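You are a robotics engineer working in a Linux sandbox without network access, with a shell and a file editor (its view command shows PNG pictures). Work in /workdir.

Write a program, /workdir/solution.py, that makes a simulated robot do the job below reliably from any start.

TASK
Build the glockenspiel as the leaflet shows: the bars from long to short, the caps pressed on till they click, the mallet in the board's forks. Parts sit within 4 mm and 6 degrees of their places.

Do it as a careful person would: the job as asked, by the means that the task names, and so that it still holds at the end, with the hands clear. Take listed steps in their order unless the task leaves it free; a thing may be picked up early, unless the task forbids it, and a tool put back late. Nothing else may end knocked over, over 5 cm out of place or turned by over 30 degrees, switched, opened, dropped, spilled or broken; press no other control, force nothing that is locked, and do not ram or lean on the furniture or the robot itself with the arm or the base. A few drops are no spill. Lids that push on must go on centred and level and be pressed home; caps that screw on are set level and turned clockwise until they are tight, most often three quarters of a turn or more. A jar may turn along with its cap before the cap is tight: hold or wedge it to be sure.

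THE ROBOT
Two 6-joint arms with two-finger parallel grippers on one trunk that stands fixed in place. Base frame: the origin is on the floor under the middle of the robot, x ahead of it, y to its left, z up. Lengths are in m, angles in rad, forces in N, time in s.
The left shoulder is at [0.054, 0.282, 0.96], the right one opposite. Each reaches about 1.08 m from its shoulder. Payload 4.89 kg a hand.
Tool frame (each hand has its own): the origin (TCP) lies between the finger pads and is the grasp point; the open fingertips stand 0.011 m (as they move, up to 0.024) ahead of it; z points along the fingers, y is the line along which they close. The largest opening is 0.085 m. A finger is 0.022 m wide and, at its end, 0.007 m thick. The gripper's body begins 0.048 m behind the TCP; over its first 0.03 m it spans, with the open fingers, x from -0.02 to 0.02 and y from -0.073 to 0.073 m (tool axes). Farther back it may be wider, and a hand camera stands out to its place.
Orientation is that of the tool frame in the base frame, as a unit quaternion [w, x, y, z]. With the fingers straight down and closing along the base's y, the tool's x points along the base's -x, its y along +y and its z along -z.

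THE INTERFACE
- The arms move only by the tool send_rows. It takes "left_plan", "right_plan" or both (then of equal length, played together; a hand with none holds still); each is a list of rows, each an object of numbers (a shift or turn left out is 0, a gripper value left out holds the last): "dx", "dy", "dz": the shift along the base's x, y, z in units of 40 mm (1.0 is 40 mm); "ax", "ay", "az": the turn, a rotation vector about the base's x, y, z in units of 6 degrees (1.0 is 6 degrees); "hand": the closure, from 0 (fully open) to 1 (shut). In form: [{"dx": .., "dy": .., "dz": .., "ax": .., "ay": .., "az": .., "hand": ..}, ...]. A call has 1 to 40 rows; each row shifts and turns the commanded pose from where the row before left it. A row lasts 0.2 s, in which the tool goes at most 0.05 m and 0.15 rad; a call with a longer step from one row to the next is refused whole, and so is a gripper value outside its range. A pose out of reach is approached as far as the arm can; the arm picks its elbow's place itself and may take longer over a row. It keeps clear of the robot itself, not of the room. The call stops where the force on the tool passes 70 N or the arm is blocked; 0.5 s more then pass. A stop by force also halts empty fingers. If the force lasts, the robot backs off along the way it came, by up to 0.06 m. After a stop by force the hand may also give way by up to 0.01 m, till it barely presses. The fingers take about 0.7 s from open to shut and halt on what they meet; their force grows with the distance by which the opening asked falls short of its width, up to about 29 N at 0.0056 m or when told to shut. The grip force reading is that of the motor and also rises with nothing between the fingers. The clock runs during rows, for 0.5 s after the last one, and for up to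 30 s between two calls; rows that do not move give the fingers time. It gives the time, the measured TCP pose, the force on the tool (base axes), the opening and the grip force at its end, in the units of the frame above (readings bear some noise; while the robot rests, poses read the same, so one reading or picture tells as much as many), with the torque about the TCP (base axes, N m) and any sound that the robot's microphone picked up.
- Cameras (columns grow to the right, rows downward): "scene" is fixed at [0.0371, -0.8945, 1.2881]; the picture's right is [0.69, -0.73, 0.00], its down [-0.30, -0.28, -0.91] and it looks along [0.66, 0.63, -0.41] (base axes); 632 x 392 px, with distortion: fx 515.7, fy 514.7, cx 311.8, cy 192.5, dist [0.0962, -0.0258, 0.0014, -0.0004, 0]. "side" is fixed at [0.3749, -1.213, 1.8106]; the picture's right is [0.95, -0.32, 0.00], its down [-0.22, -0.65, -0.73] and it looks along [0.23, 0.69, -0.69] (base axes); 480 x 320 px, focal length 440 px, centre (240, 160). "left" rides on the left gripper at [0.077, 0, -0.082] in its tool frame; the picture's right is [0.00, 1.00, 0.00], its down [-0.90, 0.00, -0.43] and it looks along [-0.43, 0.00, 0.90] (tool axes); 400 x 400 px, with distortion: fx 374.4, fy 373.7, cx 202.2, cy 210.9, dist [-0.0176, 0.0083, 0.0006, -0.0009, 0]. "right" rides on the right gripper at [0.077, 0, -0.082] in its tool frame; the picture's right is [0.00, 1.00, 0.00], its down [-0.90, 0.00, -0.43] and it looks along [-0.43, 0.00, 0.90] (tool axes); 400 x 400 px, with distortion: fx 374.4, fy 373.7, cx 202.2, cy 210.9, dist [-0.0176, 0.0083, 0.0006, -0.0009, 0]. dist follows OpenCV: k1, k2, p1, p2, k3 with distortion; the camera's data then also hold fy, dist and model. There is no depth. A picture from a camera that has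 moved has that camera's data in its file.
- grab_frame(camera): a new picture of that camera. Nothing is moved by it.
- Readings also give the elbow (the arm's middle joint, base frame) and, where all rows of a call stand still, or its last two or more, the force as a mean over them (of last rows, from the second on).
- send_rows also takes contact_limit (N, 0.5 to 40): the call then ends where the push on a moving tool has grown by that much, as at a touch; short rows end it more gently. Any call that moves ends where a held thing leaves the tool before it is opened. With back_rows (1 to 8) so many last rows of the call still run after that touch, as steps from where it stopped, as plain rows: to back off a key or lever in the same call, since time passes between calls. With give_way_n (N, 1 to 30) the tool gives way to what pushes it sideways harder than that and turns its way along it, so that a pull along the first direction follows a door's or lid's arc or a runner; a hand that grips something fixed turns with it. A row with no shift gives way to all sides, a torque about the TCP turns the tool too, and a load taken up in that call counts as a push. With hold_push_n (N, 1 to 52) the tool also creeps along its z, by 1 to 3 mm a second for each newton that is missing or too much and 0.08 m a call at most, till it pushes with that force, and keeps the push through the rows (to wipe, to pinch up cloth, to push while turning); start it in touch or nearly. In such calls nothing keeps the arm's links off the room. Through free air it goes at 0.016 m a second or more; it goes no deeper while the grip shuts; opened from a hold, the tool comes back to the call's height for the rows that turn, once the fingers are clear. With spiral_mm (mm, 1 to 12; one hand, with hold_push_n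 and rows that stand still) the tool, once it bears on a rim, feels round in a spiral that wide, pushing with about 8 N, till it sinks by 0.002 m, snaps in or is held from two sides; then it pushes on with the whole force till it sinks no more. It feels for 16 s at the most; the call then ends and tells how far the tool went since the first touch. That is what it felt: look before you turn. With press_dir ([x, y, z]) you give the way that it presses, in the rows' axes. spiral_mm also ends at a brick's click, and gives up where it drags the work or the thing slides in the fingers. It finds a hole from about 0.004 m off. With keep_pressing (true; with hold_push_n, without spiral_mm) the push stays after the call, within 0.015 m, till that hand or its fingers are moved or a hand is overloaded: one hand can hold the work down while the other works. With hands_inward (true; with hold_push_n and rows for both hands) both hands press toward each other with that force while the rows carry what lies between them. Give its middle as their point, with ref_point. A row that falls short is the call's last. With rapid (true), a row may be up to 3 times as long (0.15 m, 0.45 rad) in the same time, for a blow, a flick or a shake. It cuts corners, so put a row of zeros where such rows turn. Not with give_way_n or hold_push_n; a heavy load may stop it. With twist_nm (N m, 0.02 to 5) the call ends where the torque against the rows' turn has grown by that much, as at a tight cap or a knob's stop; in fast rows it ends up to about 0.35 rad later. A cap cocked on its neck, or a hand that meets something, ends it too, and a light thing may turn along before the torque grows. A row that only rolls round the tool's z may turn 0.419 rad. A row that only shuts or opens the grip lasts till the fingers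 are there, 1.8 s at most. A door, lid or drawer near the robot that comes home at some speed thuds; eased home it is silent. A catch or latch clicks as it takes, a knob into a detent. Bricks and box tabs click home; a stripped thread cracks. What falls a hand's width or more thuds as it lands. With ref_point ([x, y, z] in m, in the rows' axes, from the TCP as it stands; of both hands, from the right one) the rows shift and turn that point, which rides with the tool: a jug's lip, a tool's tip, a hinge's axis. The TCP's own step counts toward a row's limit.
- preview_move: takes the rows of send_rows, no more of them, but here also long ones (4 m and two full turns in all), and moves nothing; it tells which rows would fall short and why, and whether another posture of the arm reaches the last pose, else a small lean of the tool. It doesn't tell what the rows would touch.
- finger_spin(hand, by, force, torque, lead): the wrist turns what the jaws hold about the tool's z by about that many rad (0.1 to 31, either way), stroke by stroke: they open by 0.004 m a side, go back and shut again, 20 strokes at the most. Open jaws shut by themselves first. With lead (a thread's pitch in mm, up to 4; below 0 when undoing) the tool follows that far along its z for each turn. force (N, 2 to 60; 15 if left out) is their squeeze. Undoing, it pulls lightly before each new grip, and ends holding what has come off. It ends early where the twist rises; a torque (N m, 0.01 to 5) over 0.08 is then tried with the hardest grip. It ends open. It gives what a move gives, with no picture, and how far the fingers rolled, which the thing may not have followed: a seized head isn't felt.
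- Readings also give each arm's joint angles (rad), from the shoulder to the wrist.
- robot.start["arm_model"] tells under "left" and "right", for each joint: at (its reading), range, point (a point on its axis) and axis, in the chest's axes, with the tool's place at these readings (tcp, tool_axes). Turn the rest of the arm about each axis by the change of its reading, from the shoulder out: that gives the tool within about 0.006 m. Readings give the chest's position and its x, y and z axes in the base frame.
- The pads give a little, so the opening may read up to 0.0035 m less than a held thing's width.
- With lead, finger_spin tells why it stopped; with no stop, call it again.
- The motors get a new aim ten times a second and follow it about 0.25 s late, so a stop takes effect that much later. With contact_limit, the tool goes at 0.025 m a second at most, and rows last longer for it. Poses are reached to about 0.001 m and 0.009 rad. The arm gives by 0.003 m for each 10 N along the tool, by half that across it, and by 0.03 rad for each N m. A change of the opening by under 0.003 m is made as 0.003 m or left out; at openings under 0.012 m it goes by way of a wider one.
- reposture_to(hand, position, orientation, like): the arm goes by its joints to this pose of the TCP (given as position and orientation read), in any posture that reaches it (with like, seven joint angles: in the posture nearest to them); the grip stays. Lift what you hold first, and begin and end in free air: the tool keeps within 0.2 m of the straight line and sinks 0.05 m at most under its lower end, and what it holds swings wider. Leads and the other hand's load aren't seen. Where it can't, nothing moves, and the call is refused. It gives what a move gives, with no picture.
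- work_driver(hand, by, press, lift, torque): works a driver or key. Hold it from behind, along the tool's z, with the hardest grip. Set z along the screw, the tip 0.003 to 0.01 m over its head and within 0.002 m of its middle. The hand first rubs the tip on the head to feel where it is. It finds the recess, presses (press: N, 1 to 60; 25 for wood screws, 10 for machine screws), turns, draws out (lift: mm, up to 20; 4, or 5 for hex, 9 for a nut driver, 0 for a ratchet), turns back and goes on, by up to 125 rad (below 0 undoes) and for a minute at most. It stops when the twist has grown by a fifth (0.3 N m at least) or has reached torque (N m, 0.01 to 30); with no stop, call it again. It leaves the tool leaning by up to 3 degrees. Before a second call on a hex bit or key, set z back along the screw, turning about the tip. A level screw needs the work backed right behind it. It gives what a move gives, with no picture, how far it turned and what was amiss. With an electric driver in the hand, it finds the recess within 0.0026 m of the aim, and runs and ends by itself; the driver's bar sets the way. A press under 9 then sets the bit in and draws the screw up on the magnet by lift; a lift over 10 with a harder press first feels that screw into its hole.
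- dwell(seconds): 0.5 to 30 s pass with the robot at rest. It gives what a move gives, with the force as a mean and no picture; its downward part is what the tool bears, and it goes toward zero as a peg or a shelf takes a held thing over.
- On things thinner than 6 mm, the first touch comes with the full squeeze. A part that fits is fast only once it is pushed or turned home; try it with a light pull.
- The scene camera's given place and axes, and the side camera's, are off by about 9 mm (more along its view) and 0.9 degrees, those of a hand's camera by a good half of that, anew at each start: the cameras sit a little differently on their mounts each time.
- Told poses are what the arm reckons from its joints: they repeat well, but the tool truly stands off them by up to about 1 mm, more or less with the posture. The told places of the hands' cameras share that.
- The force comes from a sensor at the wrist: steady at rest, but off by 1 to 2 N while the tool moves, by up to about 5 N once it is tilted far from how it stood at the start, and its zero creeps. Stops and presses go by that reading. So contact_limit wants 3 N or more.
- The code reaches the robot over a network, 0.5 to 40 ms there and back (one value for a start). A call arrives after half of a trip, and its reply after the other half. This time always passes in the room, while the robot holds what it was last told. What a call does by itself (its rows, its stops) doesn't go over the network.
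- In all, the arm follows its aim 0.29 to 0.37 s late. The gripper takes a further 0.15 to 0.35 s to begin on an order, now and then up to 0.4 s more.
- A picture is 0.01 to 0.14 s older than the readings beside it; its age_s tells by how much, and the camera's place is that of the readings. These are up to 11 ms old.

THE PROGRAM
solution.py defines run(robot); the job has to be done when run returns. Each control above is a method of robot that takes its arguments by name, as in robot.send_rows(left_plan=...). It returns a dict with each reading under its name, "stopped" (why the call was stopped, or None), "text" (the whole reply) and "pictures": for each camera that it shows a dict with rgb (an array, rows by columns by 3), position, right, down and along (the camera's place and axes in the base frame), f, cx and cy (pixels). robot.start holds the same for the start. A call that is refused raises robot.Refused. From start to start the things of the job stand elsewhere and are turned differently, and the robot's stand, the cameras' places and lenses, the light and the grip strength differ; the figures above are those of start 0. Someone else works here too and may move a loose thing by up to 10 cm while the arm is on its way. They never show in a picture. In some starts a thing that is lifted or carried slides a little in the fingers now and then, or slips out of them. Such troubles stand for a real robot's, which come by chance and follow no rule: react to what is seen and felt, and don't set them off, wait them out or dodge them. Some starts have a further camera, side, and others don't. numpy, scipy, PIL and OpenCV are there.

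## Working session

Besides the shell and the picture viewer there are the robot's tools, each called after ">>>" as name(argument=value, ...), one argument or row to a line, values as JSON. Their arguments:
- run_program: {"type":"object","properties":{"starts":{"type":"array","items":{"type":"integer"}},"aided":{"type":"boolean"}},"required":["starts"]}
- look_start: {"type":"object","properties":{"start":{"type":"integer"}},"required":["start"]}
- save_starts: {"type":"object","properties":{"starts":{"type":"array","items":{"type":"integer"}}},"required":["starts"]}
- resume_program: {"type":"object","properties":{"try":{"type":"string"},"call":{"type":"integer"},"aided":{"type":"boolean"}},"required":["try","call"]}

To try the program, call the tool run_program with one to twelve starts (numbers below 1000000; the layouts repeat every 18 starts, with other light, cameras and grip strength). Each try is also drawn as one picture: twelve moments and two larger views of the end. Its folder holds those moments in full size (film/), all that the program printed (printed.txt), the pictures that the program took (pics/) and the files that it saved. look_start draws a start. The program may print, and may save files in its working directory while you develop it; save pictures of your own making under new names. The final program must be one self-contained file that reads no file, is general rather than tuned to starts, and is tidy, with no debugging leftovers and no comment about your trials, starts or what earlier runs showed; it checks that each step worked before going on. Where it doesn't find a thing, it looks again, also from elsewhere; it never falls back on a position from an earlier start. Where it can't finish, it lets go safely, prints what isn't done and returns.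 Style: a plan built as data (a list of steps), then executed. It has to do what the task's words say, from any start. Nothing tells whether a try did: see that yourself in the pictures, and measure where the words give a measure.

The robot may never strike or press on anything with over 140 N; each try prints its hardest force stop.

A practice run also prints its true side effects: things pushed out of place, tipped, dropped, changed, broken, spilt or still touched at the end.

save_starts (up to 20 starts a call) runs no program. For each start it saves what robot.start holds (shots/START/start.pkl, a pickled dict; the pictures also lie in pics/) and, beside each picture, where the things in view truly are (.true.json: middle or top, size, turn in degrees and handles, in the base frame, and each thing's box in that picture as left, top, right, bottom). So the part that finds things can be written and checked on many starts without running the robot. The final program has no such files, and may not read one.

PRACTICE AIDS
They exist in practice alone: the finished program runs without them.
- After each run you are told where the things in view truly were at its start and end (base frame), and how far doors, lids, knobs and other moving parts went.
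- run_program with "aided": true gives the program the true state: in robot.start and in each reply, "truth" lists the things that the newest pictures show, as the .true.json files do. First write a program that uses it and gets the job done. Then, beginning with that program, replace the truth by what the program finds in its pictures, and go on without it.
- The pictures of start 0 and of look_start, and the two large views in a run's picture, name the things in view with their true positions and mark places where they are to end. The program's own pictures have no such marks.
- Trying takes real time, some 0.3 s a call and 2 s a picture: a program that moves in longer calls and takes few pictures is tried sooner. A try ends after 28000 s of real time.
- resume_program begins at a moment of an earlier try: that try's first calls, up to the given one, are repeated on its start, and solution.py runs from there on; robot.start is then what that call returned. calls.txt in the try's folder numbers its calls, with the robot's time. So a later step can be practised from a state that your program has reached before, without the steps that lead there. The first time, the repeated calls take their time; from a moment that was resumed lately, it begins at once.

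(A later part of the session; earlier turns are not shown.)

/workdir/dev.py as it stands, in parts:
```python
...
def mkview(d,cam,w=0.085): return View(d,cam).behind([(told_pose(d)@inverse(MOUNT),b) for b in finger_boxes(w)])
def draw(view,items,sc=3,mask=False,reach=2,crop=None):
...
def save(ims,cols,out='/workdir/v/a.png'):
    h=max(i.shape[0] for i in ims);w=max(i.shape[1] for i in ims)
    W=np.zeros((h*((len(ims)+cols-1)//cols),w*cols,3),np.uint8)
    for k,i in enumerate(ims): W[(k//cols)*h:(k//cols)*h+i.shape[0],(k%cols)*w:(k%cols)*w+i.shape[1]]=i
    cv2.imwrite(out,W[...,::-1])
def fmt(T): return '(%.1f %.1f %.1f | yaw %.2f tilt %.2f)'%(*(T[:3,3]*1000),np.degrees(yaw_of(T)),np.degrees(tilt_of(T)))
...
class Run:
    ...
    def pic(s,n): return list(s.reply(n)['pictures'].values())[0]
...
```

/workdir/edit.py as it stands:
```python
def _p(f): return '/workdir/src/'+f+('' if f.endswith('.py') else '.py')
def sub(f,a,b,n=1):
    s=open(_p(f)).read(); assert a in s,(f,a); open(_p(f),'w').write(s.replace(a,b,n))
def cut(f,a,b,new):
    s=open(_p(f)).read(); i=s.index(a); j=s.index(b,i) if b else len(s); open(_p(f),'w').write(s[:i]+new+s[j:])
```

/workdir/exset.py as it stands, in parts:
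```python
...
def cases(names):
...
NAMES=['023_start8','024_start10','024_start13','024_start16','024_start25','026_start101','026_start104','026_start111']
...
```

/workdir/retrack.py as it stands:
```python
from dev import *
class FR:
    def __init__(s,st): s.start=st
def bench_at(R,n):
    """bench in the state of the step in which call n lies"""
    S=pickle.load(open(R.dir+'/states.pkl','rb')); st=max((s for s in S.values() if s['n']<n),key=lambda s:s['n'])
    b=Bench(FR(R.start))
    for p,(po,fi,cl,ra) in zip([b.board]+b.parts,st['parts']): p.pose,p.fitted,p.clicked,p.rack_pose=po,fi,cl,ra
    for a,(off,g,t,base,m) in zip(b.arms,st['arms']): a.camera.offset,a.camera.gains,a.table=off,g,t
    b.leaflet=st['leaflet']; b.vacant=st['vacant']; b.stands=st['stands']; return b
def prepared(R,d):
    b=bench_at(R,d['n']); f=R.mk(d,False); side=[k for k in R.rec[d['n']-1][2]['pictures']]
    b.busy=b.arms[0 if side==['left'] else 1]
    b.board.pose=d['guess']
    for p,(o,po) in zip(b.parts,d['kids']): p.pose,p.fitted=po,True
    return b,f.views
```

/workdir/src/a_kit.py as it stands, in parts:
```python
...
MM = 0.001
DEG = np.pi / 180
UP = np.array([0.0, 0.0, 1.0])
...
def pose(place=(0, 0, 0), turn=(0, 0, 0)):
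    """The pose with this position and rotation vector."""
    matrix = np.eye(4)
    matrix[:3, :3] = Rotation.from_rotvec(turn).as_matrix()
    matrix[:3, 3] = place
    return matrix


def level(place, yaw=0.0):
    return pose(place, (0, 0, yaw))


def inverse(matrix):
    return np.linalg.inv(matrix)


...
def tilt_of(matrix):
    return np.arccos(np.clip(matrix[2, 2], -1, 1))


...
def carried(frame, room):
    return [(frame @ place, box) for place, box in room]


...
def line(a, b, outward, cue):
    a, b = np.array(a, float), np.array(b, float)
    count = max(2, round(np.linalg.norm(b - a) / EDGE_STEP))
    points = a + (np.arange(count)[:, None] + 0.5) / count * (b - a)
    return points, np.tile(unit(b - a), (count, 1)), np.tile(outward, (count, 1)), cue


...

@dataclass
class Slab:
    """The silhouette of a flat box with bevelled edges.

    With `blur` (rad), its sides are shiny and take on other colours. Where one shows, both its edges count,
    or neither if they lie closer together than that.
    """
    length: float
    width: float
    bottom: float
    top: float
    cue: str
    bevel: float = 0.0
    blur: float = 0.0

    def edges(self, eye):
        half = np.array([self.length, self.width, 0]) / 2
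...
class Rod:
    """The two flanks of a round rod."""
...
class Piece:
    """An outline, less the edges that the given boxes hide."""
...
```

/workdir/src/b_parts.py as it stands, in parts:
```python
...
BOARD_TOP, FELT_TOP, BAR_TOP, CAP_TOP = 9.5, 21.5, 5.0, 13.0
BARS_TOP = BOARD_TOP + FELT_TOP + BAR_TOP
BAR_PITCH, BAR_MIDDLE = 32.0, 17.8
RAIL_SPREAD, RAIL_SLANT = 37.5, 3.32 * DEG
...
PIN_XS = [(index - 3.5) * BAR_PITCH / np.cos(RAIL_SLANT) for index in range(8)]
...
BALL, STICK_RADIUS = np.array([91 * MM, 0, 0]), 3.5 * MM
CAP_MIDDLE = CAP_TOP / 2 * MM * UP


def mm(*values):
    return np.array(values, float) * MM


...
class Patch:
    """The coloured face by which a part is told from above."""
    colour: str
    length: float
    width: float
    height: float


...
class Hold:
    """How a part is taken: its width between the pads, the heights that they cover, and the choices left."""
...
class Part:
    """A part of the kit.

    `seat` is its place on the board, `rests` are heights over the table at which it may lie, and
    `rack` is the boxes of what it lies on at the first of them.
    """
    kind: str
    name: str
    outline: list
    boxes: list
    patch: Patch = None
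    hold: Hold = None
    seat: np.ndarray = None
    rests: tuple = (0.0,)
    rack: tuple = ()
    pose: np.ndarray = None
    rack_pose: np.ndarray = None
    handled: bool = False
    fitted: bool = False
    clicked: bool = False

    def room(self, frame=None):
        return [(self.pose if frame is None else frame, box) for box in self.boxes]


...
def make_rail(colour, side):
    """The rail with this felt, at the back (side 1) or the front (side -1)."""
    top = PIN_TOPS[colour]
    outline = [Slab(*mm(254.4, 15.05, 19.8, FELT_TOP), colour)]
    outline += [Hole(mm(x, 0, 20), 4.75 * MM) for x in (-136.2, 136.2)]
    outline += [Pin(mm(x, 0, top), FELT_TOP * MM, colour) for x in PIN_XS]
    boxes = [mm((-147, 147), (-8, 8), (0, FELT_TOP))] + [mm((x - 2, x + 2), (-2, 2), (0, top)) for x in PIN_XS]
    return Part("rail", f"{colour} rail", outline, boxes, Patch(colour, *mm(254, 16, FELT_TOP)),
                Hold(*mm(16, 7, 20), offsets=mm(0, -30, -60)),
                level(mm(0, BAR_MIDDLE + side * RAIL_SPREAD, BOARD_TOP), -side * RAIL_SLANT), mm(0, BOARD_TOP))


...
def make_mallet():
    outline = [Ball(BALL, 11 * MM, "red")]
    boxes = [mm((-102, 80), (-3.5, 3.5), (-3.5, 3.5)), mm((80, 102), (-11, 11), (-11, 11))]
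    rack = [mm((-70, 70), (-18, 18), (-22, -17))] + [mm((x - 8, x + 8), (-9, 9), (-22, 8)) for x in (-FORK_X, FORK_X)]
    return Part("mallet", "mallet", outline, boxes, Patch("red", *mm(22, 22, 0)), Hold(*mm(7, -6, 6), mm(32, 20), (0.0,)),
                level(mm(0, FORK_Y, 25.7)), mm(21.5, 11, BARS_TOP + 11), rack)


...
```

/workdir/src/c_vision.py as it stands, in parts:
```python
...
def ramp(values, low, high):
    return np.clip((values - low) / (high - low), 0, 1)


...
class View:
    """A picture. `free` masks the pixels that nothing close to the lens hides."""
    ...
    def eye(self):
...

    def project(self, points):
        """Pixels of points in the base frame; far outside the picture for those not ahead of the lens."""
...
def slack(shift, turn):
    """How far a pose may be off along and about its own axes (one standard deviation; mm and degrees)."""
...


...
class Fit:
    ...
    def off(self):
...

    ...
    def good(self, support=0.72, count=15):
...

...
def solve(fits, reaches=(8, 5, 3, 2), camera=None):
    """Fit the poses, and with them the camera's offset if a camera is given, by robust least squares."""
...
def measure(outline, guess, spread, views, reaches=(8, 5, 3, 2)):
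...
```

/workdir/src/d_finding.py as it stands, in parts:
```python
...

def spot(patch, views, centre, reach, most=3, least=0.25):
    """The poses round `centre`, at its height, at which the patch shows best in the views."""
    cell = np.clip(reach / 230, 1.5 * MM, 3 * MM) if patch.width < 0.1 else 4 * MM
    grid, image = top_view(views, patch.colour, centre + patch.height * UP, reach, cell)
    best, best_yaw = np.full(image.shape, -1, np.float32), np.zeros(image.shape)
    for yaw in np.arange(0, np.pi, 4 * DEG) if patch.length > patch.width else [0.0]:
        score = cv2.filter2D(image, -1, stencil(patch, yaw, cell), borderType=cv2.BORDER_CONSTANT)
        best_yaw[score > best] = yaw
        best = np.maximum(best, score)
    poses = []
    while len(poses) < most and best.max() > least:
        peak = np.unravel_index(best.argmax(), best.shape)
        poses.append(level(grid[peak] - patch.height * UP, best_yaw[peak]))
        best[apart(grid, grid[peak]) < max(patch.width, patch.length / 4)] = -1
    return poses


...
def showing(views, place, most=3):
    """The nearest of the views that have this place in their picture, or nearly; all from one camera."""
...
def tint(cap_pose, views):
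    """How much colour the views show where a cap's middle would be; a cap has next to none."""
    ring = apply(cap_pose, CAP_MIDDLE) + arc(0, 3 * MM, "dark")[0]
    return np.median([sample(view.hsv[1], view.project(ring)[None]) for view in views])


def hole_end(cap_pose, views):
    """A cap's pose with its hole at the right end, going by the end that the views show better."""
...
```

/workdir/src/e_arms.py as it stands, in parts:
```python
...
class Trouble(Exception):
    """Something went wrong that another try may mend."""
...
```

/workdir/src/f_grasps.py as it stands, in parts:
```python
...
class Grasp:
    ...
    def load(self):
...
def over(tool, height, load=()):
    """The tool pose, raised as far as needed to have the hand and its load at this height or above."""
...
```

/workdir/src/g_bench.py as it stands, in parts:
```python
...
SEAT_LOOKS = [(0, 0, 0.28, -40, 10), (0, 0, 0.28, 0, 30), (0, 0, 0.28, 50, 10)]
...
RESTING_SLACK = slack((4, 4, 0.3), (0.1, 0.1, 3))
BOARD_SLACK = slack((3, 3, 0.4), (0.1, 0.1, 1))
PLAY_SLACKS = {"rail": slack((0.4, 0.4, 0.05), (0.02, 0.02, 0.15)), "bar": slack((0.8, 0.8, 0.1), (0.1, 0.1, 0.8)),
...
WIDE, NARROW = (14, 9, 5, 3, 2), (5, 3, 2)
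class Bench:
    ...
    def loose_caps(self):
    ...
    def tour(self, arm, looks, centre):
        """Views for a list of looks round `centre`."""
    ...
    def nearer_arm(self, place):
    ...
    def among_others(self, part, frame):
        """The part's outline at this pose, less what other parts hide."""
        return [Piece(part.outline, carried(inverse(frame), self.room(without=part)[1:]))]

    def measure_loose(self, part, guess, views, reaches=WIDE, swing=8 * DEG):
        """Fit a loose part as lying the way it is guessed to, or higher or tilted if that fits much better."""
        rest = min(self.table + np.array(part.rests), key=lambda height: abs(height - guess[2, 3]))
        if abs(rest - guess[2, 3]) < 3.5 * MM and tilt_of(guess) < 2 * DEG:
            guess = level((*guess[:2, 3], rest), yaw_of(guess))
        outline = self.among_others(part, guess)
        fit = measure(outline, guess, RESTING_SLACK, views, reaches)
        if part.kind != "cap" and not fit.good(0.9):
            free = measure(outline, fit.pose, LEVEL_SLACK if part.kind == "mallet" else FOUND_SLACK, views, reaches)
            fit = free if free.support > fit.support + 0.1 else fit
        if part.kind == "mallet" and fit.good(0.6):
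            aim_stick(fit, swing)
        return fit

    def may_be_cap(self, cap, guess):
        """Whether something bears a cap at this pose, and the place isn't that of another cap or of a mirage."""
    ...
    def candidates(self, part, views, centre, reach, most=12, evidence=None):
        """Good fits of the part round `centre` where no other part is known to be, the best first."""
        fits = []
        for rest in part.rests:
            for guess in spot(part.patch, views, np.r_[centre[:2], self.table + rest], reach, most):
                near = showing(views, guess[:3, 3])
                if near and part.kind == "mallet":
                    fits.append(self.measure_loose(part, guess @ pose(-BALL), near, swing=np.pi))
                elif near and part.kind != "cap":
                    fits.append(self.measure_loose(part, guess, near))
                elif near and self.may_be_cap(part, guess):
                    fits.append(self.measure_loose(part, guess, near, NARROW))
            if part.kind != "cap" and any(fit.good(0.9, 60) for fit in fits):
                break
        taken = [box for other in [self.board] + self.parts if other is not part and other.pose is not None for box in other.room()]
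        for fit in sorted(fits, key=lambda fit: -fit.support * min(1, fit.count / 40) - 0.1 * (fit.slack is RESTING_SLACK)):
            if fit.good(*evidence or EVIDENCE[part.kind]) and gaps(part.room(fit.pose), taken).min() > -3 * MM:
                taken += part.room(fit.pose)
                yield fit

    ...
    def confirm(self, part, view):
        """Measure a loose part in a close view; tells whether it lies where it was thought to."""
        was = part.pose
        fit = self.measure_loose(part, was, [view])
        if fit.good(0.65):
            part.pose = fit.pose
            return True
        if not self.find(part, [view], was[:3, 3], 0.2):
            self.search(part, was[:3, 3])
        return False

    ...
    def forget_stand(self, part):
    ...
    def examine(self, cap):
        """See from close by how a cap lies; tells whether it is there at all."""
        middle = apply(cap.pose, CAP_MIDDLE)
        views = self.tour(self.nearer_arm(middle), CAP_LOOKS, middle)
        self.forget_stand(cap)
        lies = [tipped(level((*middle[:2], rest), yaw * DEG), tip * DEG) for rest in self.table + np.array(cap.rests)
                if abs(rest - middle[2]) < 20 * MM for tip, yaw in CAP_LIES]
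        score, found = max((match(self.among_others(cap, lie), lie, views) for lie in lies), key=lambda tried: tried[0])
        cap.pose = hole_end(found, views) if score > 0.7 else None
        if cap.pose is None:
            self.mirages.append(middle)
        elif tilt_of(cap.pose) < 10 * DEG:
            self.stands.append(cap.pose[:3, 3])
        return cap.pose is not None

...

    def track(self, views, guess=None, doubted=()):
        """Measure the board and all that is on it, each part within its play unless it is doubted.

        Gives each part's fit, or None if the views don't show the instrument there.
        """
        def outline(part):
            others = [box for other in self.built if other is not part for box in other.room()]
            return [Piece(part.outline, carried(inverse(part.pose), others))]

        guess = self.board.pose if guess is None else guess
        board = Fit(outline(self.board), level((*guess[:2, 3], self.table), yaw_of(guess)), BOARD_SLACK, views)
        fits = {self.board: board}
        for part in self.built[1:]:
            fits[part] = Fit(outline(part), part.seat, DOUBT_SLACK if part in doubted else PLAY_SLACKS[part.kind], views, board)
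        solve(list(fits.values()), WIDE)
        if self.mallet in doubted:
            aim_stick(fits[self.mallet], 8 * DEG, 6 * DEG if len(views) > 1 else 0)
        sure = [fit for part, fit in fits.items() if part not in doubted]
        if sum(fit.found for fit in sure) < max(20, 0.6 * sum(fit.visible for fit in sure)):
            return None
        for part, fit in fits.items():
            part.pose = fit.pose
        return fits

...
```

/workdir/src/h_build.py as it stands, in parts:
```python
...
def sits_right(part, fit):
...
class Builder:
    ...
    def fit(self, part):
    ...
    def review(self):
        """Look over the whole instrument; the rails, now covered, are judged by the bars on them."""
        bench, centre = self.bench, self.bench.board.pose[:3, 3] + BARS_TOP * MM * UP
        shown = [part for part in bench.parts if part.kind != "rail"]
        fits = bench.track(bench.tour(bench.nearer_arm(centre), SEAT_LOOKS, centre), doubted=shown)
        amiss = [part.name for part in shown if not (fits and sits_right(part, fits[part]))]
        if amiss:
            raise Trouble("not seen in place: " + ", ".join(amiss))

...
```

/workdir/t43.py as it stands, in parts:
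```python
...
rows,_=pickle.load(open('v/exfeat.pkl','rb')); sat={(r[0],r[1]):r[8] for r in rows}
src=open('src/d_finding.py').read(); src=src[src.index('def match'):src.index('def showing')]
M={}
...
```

```bash
cd /workdir && python3 - <<'E'
from edit import *
sub('g_bench','''        cap.pose = hole_end(found, views) if score > 0.7 else None
''','''        support = np.mean([self.measure_loose(cap, found, [view], NARROW).support for view in views or [None] if view])
        cap.pose = hole_end(found, views) if score + support > 1.15 and tint(found, views) < 0.27 else None
''')
sub('g_bench',"for view in views or [None] if view])","for view in views])")
sub('g_bench','''        self.forget_stand(cap)
        lies =''','''        if not views:
            raise Trouble("no camera gets near the cap")
        self.forget_stand(cap)
        lies =''')
sub('g_bench',"        if fit.good(0.65):\n            part.pose = fit.pose","        if fit.good(0.55 if part.kind == \"cap\" else 0.65):\n            part.pose = fit.pose")
E
cat > t45.py <<'E'
from exset import *
D={(a,b):r for a,b,r in pickle.load(open('v/exset.pkl','rb'))}
T=[];F=[]
for name,n,b,vs,place,true,old in cases(NAMES):
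    sc,found=D[name,n][0]; cap=b.loose_caps[-1]
    if tint(found,vs)<0.27: (T if true else F).append(sc+np.mean([b.measure_loose(cap, found, [view], NARROW).support for view in vs]))
print(len(T),np.round(sorted(T)[:9],2),len(F),np.round(sorted(F)[-6:],2))
E
python3 t45.py; grep -n "seated orange bar\|seated green bar" runs/026_start102/log.txt runs/026_start105/log.txt | cut -c1-150; cat ov.py
```

```text
28 [1.2  1.39 1.41 1.43 1.44 1.48 1.51 1.75 1.75] 19 [0.91 0.91 0.92 0.94 0.97 1.  ]
runs/026_start102/log.txt:305:  seated orange bar [160] (0.25 0.64 -0.16|-0.25 0.06 -0.11) sup 0.87 n157
runs/026_start102/log.txt:359:  seated green bar [196] (-0.47 0.44 -0.37|0.04 0.23 -0.04) sup 0.97 n165
runs/026_start102/log.txt:750:  seated orange bar [462, 464, 466] (-1.58 6.87 -3.84|-2.38 0.00 -0.04) sup 0.53 n150
runs/026_start102/log.txt:752:  seated green bar [462, 464, 466] (0.71 0.57 0.26|-0.27 -0.14 0.13) sup 0.97 n328
runs/026_start102/log.txt:787:  seated orange bar [494, 496, 498] (1.01 0.88 0.36|0.20 0.06 0.25) sup 0.84 n243
runs/026_start102/log.txt:789:  seated green bar [494, 496, 498] (0.76 0.74 0.19|-0.50 0.03 0.16) sup 0.99 n337
runs/026_start105/log.txt:275:  seated orange bar [144] (0.66 -0.08 -0.09|0.19 -0.31 -0.03) sup 0.98 n171
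runs/026_start105/log.txt:347:  seated green bar [194] (0.92 -0.89 -0.68|0.31 -0.45 0.75) sup 0.96 n165
runs/026_start105/log.txt:773:  seated orange bar [484, 486, 488] (1.08 3.84 -1.64|-1.04 -1.93 -3.30) sup 0.68 n206
runs/026_start105/log.txt:775:  seated green bar [484, 486, 488] (1.19 -0.39 0.25|-0.32 0.11 0.38) sup 1.00 n336
runs/026_start105/log.txt:809:  seated orange bar [515, 517, 519] (1.87 1.66 0.01|-0.10 0.29 -0.44) sup 0.82 n301
runs/026_start105/log.txt:811:  seated green bar [515, 517, 519] (-1.61 -2.53 4.84|-0.13 1.50 0.72) sup 0.64 n156
runs/026_start105/log.txt:846:  seated orange bar [547, 549, 551] (1.22 1.46 0.31|0.26 0.10 -0.55) sup 0.90 n324
runs/026_start105/log.txt:848:  seated green bar [547, 549, 551] (-1.61 -2.57 5.23|-0.14 1.28 0.69) sup 0.63 n154
runs/026_start105/log.txt:883:  seated orange bar [579, 581, 583] (1.48 1.44 0.36|0.72 0.24 -0.50) sup 0.86 n313
runs/026_start105/log.txt:885:  seated green bar [579, 581, 583] (1.39 -0.09 0.17|-0.68 0.20 0.19) sup 0.96 n246
# overlay: python3 ov.py RUN scale cols n:who[:k[:view[:x0,y0,x1,y1]]] ...
from dev import *
R=Run(sys.argv[1]); sc=float(sys.argv[2]); ims=[]
for a in sys.argv[4:]:
    p=a.split(':'); n=int(p[0]); crop=[int(c) for c in p[4].split(',')] if len(p)>4 else None
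    if len(p)==1 or not p[1]:
        ims.append(draw(View(R.pic(n),Camera()),[],sc,crop=crop)); continue
    f=R.fit(n,p[1],int(p[2]) if len(p)>2 and p[2] else -1)
    ims.append(draw(f.views[int(p[3]) if len(p)>3 and p[3] else -1],[(f.outline,f.pose)]+f.kids,sc,mask=True,crop=crop))
save(ims,int(sys.argv[3]))
```

```bash
cd /workdir && python3 - <<'E'
from edit import *
sub('g_bench',"    def track(self, views, guess=None, doubted=()):","    def track(self, views, guess=None, doubted=(), reaches=WIDE):")
sub('g_bench',"        solve(list(fits.values()), WIDE)","        solve(list(fits.values()), reaches)")
sub('h_build',"""        fits = bench.track(bench.tour(bench.nearer_arm(centre), SEAT_LOOKS, centre), doubted=shown)
""","""        views = bench.tour(bench.nearer_arm(centre), SEAT_LOOKS, centre)
        fits = bench.track(views) and bench.track(views, doubted=shown, reaches=NARROW)
""")
E
cat > t46.py <<'E'
from retrack import *
for name in sys.argv[1:]:
    R=Run(name)
    for d in R.fits:
        if d['who']=='track' and len(d['kids'])==19 and len(d['views'])==3:
            b,vs=prepared(R,d); shown=[p for p in b.parts if p.kind!='rail']
            fits=b.track(vs) and b.track(vs,doubted=shown,reaches=NARROW)
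            print(name,d['n'],[p.name for p in shown if not sits_right(p,fits[p])],'minsup %.2f'%min(fits[p].support for p in shown),np.round(np.max([np.abs(fits[p].off[:3]) for p in shown],0)*1000,1))
E
python3 t46.py 026_start102 026_start105 026_start100 026_start104 026_start107 024_start10 024_start16
cat > t47.py <<'E'
from retrack import *
ims=[]
for name,tgt,lo in (('026_start103',(0.742,-0.144,0.728),70),('025_start3',(0.827,-0.314,0.728),90)):
    R=Run(name); b=bench_at(R,200); k=0
    for n in sorted(R.png):
        if n<lo: continue
        side=list(R.rec[n-1][2]['pictures'])[0]; v=View(R.pic(n),b.arms[side=='right'].camera); p=v.project(np.array(tgt))
        if np.all(np.abs(p-200)<130) and k<4: print(name,n,side,p.round(),np.linalg.norm(v.eye-tgt).round(3)); ims.append(cv2.resize(v.picture['rgb'],None,fx=1.2,fy=1.2)); k+=1
save(ims,4)
E
python3 t47.py; grep -n -B12 -A3 "TROUBLE.*slipped" runs/026_start103/log.txt | cut -c1-170
```

```text
026_start102 466 [] minsup 0.88 [1.1 0.8 1.4]
026_start102 498 [] minsup 0.83 [1.2 0.9 1.3]
026_start105 488 [] minsup 0.93 [1.4 1.3 2. ]
026_start105 519 [] minsup 0.82 [1.8 1.6 1. ]
026_start105 551 [] minsup 0.85 [1.4 1.4 1.1]
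026_start105 583 [] minsup 0.85 [1.5 1.4 1. ]
026_start100 480 [] minsup 0.81 [1.6 1.5 1.7]
026_start104 503 [] minsup 0.90 [1.2 1.4 1. ]
026_start107 463 [] minsup 0.83 [1.6 0.9 1. ]
024_start10 520 [] minsup 0.84 [1.1 1.7 1.7]
024_start16 504 [] minsup 0.93 [1.1 1.5 2.5]
026_start103 92 right [217. 190.] 0.413
026_start103 94 right [130. 104.] 0.33
026_start103 96 right [167. 253.] 0.349
026_start103 117 left [106. 124.] 0.338
025_start3 93 right [122. 190.] 0.174
025_start3 117 right [296. 192.] 0.42
025_start3 119 right [123. 233.] 0.435
025_start3 121 right [162. 181.] 0.326
128-STEP fit the red rail after #58
129-plan red rail (742.6 -156.2 719.3|y169.4 t0.0) left lean 5 cant -0 x -1 open 32 turns 180 0 0.1s
130-   #59 travel r n13  t115 [ 438.8 -453.6 1130.5] F [-0.9, -0.1, -0.6] w85.2   
131-   #60 travel l n21  t120 [ 741.  -154.6  806.1] F [-0.4, 0.7, 0.5] w31.6   
132-  fit confirm red rail [61] (743.3 -156.7 718.7|y-10.4 t0.1) d (0.85 -0.31 0.16|0.01 -0.05 0.19) sup 0.95 n279
133-   #62 grab l n1  t121 [ 742.4 -156.8  781.2] F [0.2, 0.6, 0.0] w31.6   
134-   #63 grab l n1 {'contact_limit': 5.0} t123 [ 741.9 -156.3  750.4] F [-0.4, 0.7, 0.2] w31.6   
135-   #64 grab l n1  t125 [ 742.  -156.3  750.5] F [-0.2, 0.7, 0.4] w16.0   
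136-  fit see_held red rail [65] (743.4 -156.8 719.4|y-10.4 t0.3) d (0.11 -0.16 0.75|0.27 -0.10 -0.00) sup 0.98 n129
137-  fit see_held red rail [65] (743.5 -156.9 719.4|y-10.4 t0.3) d (0.17 -0.17 0.70|0.25 -0.14 0.00) sup 0.98 n129
138-   #66 travel l n4  t126 [ 741.8 -156.1  811.8] F [-0.5, 0.3, -1.3] w16.0   
139-   #67 travel l n19  t128 [770.4 -58.9 830.2] F [0.1, 0.0, -0.1] w0.0 the held thing left the tool;   
140:TROUBLE #67 it slipped out of the fingers
141-   #68 travel l n9  t130 [660.6  85.8 999.3] F [-1.7, -0.1, 0.8] w85.2   
142-   #70 travel l n5  t132 [ 748.   130.7 1031. ] F [-0.1, 0.8, 0.3] w85.2   
143-   #72 travel l n7  t134 [ 797.3  308.8 1030.9] F [-0.4, -0.1, 0.3] w85.2   
```

View /workdir/v/a.png

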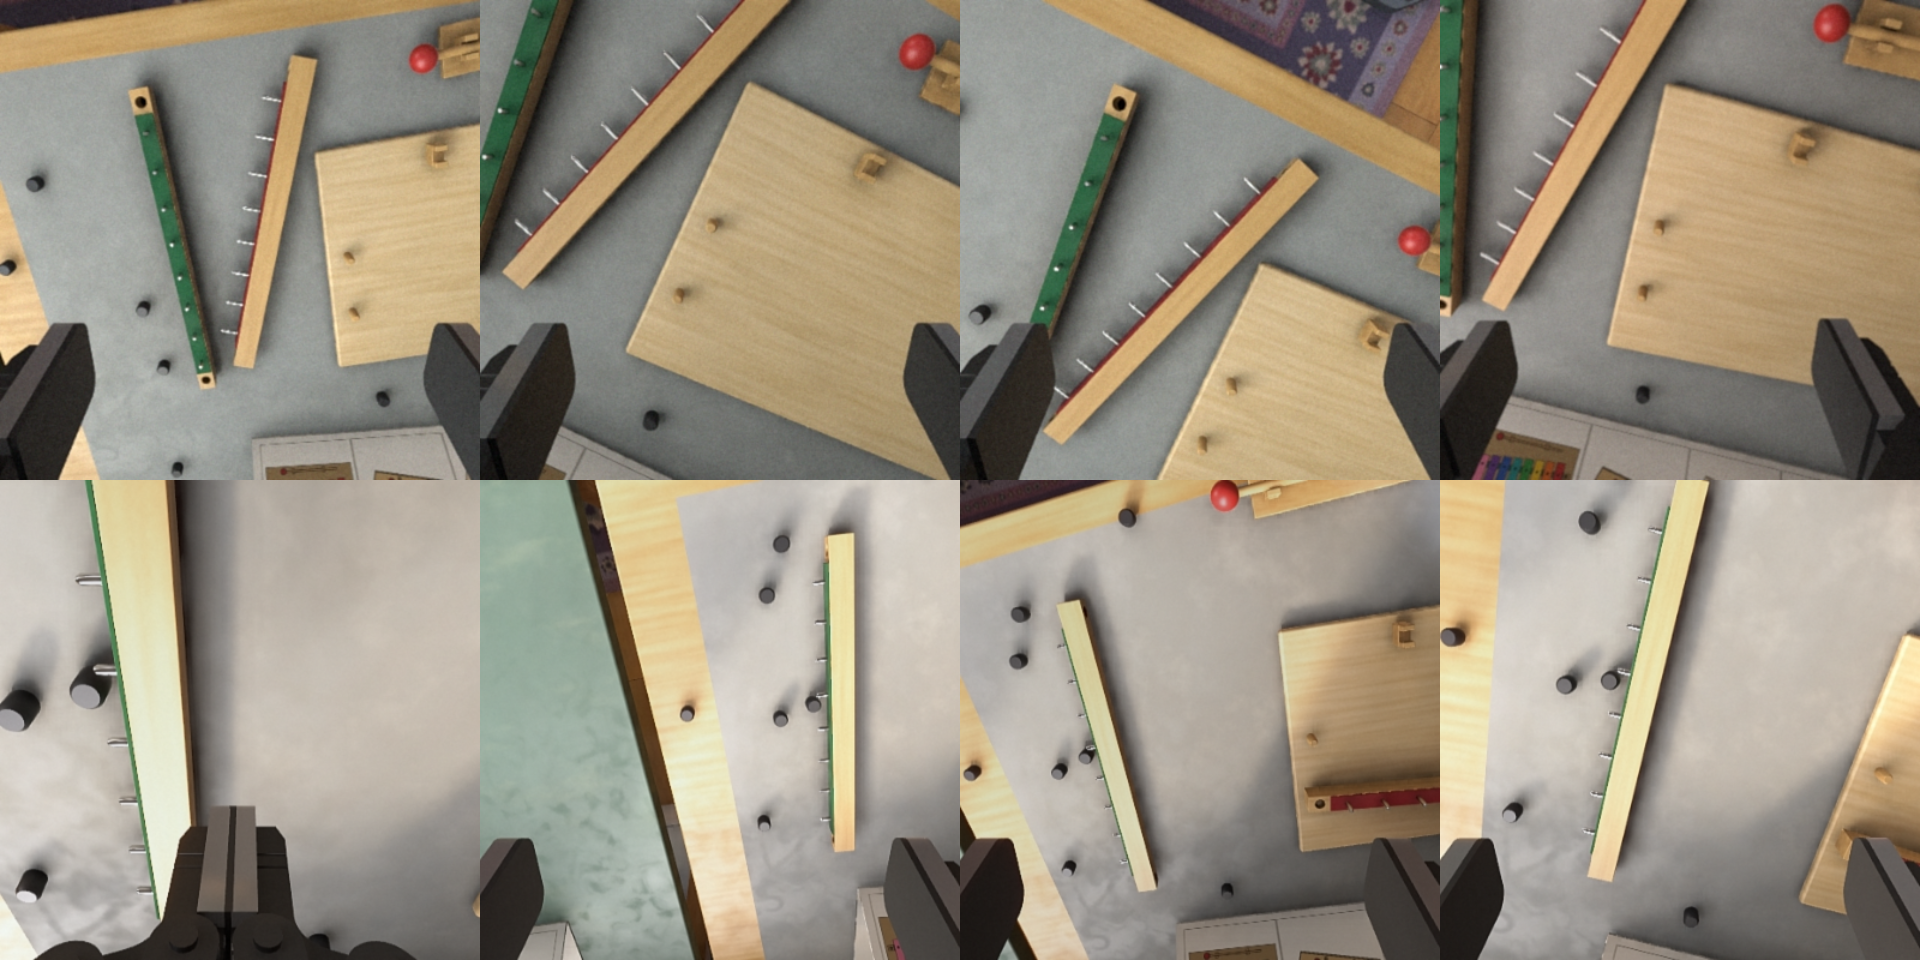

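```bash
cd /workdir && cat t35.py | head -40; python3 - <<'E'
from edit import *
sub('a_kit','''@dataclass
class Drum:''','''@dataclass
class Flank:
    """The side of a rail that has fallen over, its y axis up: the wood's edges, and the felt as a thin line."""
    felt_colour: str

    def edges(self, eye):
        brow = -7.5 if eye[2] > FELT_TOP * MM else 7.5
        yield line(mm(-126, brow, FELT_TOP), mm(126, brow, FELT_TOP), UP, self.felt_colour)
        yield line(mm(-126, 8, 20), mm(126, 8, 20), -UP, self.felt_colour)
        yield line(mm(-146, 8, 0), mm(146, 8, 0), -UP, "any")
        for end in (-1, 1):
            yield line(mm(end * 147, 8, 1), mm(end * 147, 8, 19), (end, 0, 0), "any")


@dataclass
class Drum:''')
sub('b_parts','''    `seat` is its place on the board, `rests` are heights over the table at which it may lie, and
    `rack` is the boxes of what it lies on at the first of them.
''','''    `seat` is its place on the board, `rests` are heights over the table at which it may lie, and
    `rack` is the boxes of what it lies on at the first of them. `lies` are the poses that it may have
    where its patch shows; `side_outline` is what shows of it when it has fallen over.
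''')
sub('b_parts','''    rack: tuple = ()
''','''    rack: tuple = ()
    lies: tuple = (pose(),)
    side_outline: list = None
''')
sub('b_parts','''    return Part("rail", f"{colour} rail", outline, boxes, Patch(colour, *mm(254, 16, FELT_TOP)),
                Hold(*mm(16, 7, 20), offsets=mm(0, -30, -60)),
                level(mm(0, BAR_MIDDLE + side * RAIL_SPREAD, BOARD_TOP), -side * RAIL_SLANT), mm(0, BOARD_TOP))
''','''    pins = [Rod(mm(x, 0, FELT_TOP + 1), mm(x, 0, top - 3), 2 * MM, "any") for x in PIN_XS]
    return Part("rail", f"{colour} rail", outline, boxes, Patch(colour, *mm(254, 16, FELT_TOP), least=0.03),
                Hold(*mm(16, 7, 20), offsets=mm(0, -30, -60)),
                level(mm(0, BAR_MIDDLE + side * RAIL_SPREAD, BOARD_TOP), -side * RAIL_SLANT), mm(0, BOARD_TOP),
                lies=(pose(), ON_ITS_SIDE, level((0, 0, 0), np.pi) @ ON_ITS_SIDE),
                side_outline=[Flank(colour), Piece(pins, [(pose(), boxes[0])])])
''')
sub('b_parts','''    """The coloured face by which a part is told from above."""
    colour: str
    length: float
    width: float
    height: float
''','''    """The coloured face by which a part is told from above, and how clearly it shows at the least."""
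    colour: str
    length: float
    width: float
    height: float
    least: float = 0.25
''')
sub('b_parts','''CAP_MIDDLE = CAP_TOP / 2 * MM * UP
''','''CAP_MIDDLE = CAP_TOP / 2 * MM * UP
ON_ITS_SIDE = pose((0, FELT_TOP * MM, 8 * MM), (np.pi / 2, 0, 0))  # a fallen rail, its felt at the origin, facing -y
''')
sub('b_parts',"mm(21.5, 11, BARS_TOP + 11), rack)","mm(21.5, 11, BARS_TOP + 11), rack, lies=(pose(-BALL),))")
sub('b_parts','''    def room(self, frame=None):''','''    def fallen(self, frame):
        return self.kind == "rail" and tilt_of(frame) > 45 * DEG

    def room(self, frame=None):''')
sub('d_finding',"def spot(patch, views, centre, reach, most=3, least=0.25):","def spot(patch, views, centre, reach, most=3, least=None):")
sub('d_finding',"best.max() > least:","best.max() > (least or patch.least):")
sub('g_bench','''        return [Piece(part.outline, carried(inverse(frame), self.room(without=part)[1:]))]
''','''        outline = part.side_outline if part.fallen(frame) else part.outline
        return [Piece(outline, carried(inverse(frame), self.room(without=part)[1:]))]
''')
sub('g_bench',"        fit = measure(outline, guess, RESTING_SLACK, views, reaches)\n","        fit = measure(outline, guess, FALLEN_SLACK if part.fallen(guess) else RESTING_SLACK, views, reaches)\n")
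sub('g_bench',"BOARD_SLACK =","FALLEN_SLACK = slack((4, 0.3, 4), (0.1, 3, 0.1))\nBOARD_SLACK =")
cut('g_bench','''        for rest in part.rests:
            for guess in spot''','''            if part.kind != "cap" and any(fit''','''        for rest, lie in product(part.rests, part.lies):
            for guess in spot(part.patch, views, np.r_[centre[:2], self.table + rest], reach, most):
                near = showing(views, guess[:3, 3])
                if near and part.kind != "cap":
                    fits.append(self.measure_loose(part, guess @ lie, near, swing=np.pi))
                elif near and self.may_be_cap(part, guess):
                    fits.append(self.measure_loose(part, guess, near, NARROW))
''')
sub('g_bench',"0.1 * (fit.slack is RESTING_SLACK)","0.1 * (fit.slack[:3].min() < MM)")
E
cat > t48.py <<'E'
from retrack import *
import time
ims=[]
for name,ri,tgt,lo in (('026_start103',0,(0.742,-0.144,0.728),70),('025_start3',1,(0.827,-0.314,0.728),90)):
    R=Run(name); b=bench_at(R,200); k=0; rail=b.rails[ri]; rail.pose=None; tgt=np.array(tgt); allv=[]
    for n in sorted(R.png):
        if n<lo or n>lo+130: continue
        side=list(R.rec[n-1][2]['pictures'])[0]; b.busy=b.arms[side=='right']; v=mkview(R.pic(n),b.busy.camera,R.rec[n-1][2][side+'_width']); p=v.project(tgt); allv.append(v)
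        if np.all(np.abs(p-200)<170):
            t=time.process_time(); fs=list(b.candidates(rail,[v],tgt,0.25,evidence=(0.3,10))); t=time.process_time()-t
            print(name,n,p.round(),'%.1fs'%t,[(fmt(f.pose@pose((0,0,0.019 if ri==0 else .016))),round(f.support,2),f.count) for f in fs[:2]])
            if fs and k<4: ims.append(draw(v,[(fs[0].outline,fs[0].pose)],1.2,reach=0)); k+=1
        if len(allv)==12+(ri==1):
            fs=list(b.candidates(rail,allv[-12:],b.board.pose[:3,3],0.72,evidence=(0.3,10))); print('stock',[(fmt(f.pose),round(f.support,2),f.count) for f in fs[:3]])
save(ims,4)
E
python3 t48.py
```

```text
from dev import *
def letter(view,frame):
    def mark(x0):
        P=apply(frame,mm(*[[(x0+x,y,BAR_TOP) for x in np.arange(-9,9.1,.5)] for y in np.arange(-7,7.1,.5)]))
        im=sample(np.log(view.rgb.min(2)+0.05),view.project(P))
        top=cv2.morphologyEx(im,cv2.MORPH_TOPHAT,np.ones((9,9)))
        return np.percentile(top,92),np.median(sample(view.rgb.min(2),view.project(P))),sample(view.free,view.project(P)).mean()
    return mark(0),mark(-19)
rows=[]; ims=[]
for p in sorted(glob.glob('runs/02[45]*')):
    R=Run(os.path.basename(p)); seen=set()
    for d in R.fits:
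        if d['who']=='confirm' and 'bar' in d['name'] and d['sup']>0.65 and d['n'] not in seen:
            seen.add(d['n']); f=R.mk(d,False); a,b=letter(f.views[0],f.pose); rows.append((round(a[0],2),round(b[0],2),round(a[1],2),round(a[2],2),p[5:],d['n'],d['name']))
            c=f.views[0].project(f.pose[:3,3]).astype(int); im=cv2.getRectSubPix(f.views[0].picture['rgb'],(80,80),tuple(map(float,c))); ims.append((a[0],cv2.resize(im,None,fx=2,fy=2)))
for r in sorted(rows)[:12]: print(*r)
print(len(rows),'flank max',max(r[1] for r in rows))
save([i for a,i in sorted(ims,key=lambda t:t[0])[:16]],8)Traceback (most recent call last):
  File "/workdir/t48.py", line 8, in <module>
    side=list(R.rec[n-1][2]['pictures'])[0]; b.busy=b.arms[side=='right']; v=mkview(R.pic(n),b.busy.camera,R.rec[n-1][2][side+'_width']); p=v.project(tgt); allv.append(v)
                                                                                                           ~~~~~~~~~~~~~^^^^^^^^^^^^^^^
KeyError: 'left_width'
```

```bash
cd /workdir && sed -i "s/,R.rec\[n-1\]\[2\]\[side+'_width'\])/)/" t48.py && python3 t48.py | cut -c1-200
```

```text
026_start103 92 [217. 190.] 2.7s [('(741.0 -144.3 727.1 | yaw -17.33 tilt 89.98)', np.float64(0.9), 462)]
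026_start103 94 [130. 104.] 5.2s [('(763.1 -150.2 736.5 | yaw -17.35 tilt 90.01)', np.float64(0.79), 392)]
stock [('(746.7 -126.2 727.1 | yaw -17.38 tilt 89.97)', np.float64(0.9), 1126), ('(1118.9 -51.0 736.6 | yaw 12.09 tilt 90.00)', np.float64(0.52), 38), ('(651.3 349.9 726.9 | yaw 178.24 tilt 90.01)', n
026_start103 96 [167. 253.] 3.1s [('(741.3 -144.1 727.1 | yaw -17.31 tilt 89.98)', np.float64(0.91), 464)]
026_start103 117 [106. 124.] 5.2s [('(756.5 -149.3 726.5 | yaw -17.36 tilt 90.00)', np.float64(0.82), 392)]
026_start103 120 [236. 249.] 2.6s [('(741.4 -144.1 727.1 | yaw -17.34 tilt 89.97)', np.float64(0.92), 472)]
026_start103 164 [216. 191.] 6.1s [('(741.3 -144.0 727.1 | yaw -17.35 tilt 89.98)', np.float64(0.9), 460), ('(738.1 -148.6 736.6 | yaw 162.31 tilt 90.00)', np.float64(0.52), 269)]
026_start103 166 [129. 105.] 5.8s [('(757.7 -149.7 727.0 | yaw -17.32 tilt 90.00)', np.float64(0.84), 414)]
026_start103 168 [167. 250.] 3.3s [('(741.1 -144.4 727.1 | yaw -17.36 tilt 89.99)', np.float64(0.91), 460)]
026_start103 189 [109. 124.] 4.9s [('(757.0 -149.2 726.5 | yaw -17.35 tilt 90.00)', np.float64(0.82), 390)]
026_start103 192 [235. 249.] 2.8s [('(741.4 -144.0 727.1 | yaw -17.35 tilt 89.97)', np.float64(0.92), 471)]
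025_start3 93 [122. 190.] 3.3s [('(801.7 -310.4 737.4 | yaw -4.07 tilt 89.98)', np.float64(0.73), 225)]
025_start3 117 [296. 192.] 2.2s []
025_start3 119 [123. 233.] 1.6s []
stock [('(975.9 451.0 727.9 | yaw 8.32 tilt 89.99)', np.float64(0.41), 343), ('(965.7 382.8 727.7 | yaw -171.62 tilt 91.17)', np.float64(0.34), 378)]
025_start3 121 [162. 181.] 1.8s []
025_start3 123 [ 45. 235.] 1.7s []
025_start3 125 [282. 281.] 5.4s [('(1005.2 -325.5 727.7 | yaw -3.24 tilt 90.00)', np.float64(0.82), 126), ('(630.5 -305.1 737.2 | yaw -2.94 tilt 90.00)', np.float64(0.41), 127)]
025_start3 145 [172. 213.] 1.4s []
025_start3 147 [147. 313.] 1.4s []
025_start3 149 [338. 190.] 1.6s []
025_start3 189 [295. 195.] 2.3s []
025_start3 191 [123. 231.] 1.8s []
025_start3 193 [161. 181.] 1.8s []
025_start3 195 [ 44. 236.] 1.8s []
025_start3 197 [283. 281.] 5.5s [('(1004.7 -325.7 727.7 | yaw -3.32 tilt 90.00)', np.float64(0.85), 130), ('(624.8 -306.5 737.2 | yaw -1.97 tilt 90.00)', np.float64(0.36), 109)]
025_start3 217 [173. 212.] 1.8s []
025_start3 219 [146. 313.] 1.9s []
```

```bash
cd /workdir && cat > t49.py <<'E'
from retrack import *
ims=[];b2=[]
for name,sg,ns in (('026_start103',1,(92,117)),('025_start3',-1,(117,119,121,145))):
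    R=Run(name); b=bench_at(R,200)
    for n in ns:
        side=list(R.rec[n-1][2]['pictures'])[0]; v=mkview(R.pic(n),b.arms[side=='right'].camera)
        r,g,bl=cv2.split(cv2.GaussianBlur(v.rgb,(0,0),0.7)+0.05)
        im=cv2.morphologyEx(sg*np.log(r/g),cv2.MORPH_TOPHAT,np.ones((7,7)))
        ims.append(cv2.resize(v.picture['rgb'],(320,320))); b2.append(cv2.resize(np.uint8(np.dstack([ramp(im,0.04,0.16)]*3)*255),(320,320),interpolation=cv2.INTER_AREA))
save(ims+b2,6)
E
python3 t49.py
```

```text
(no output)
```

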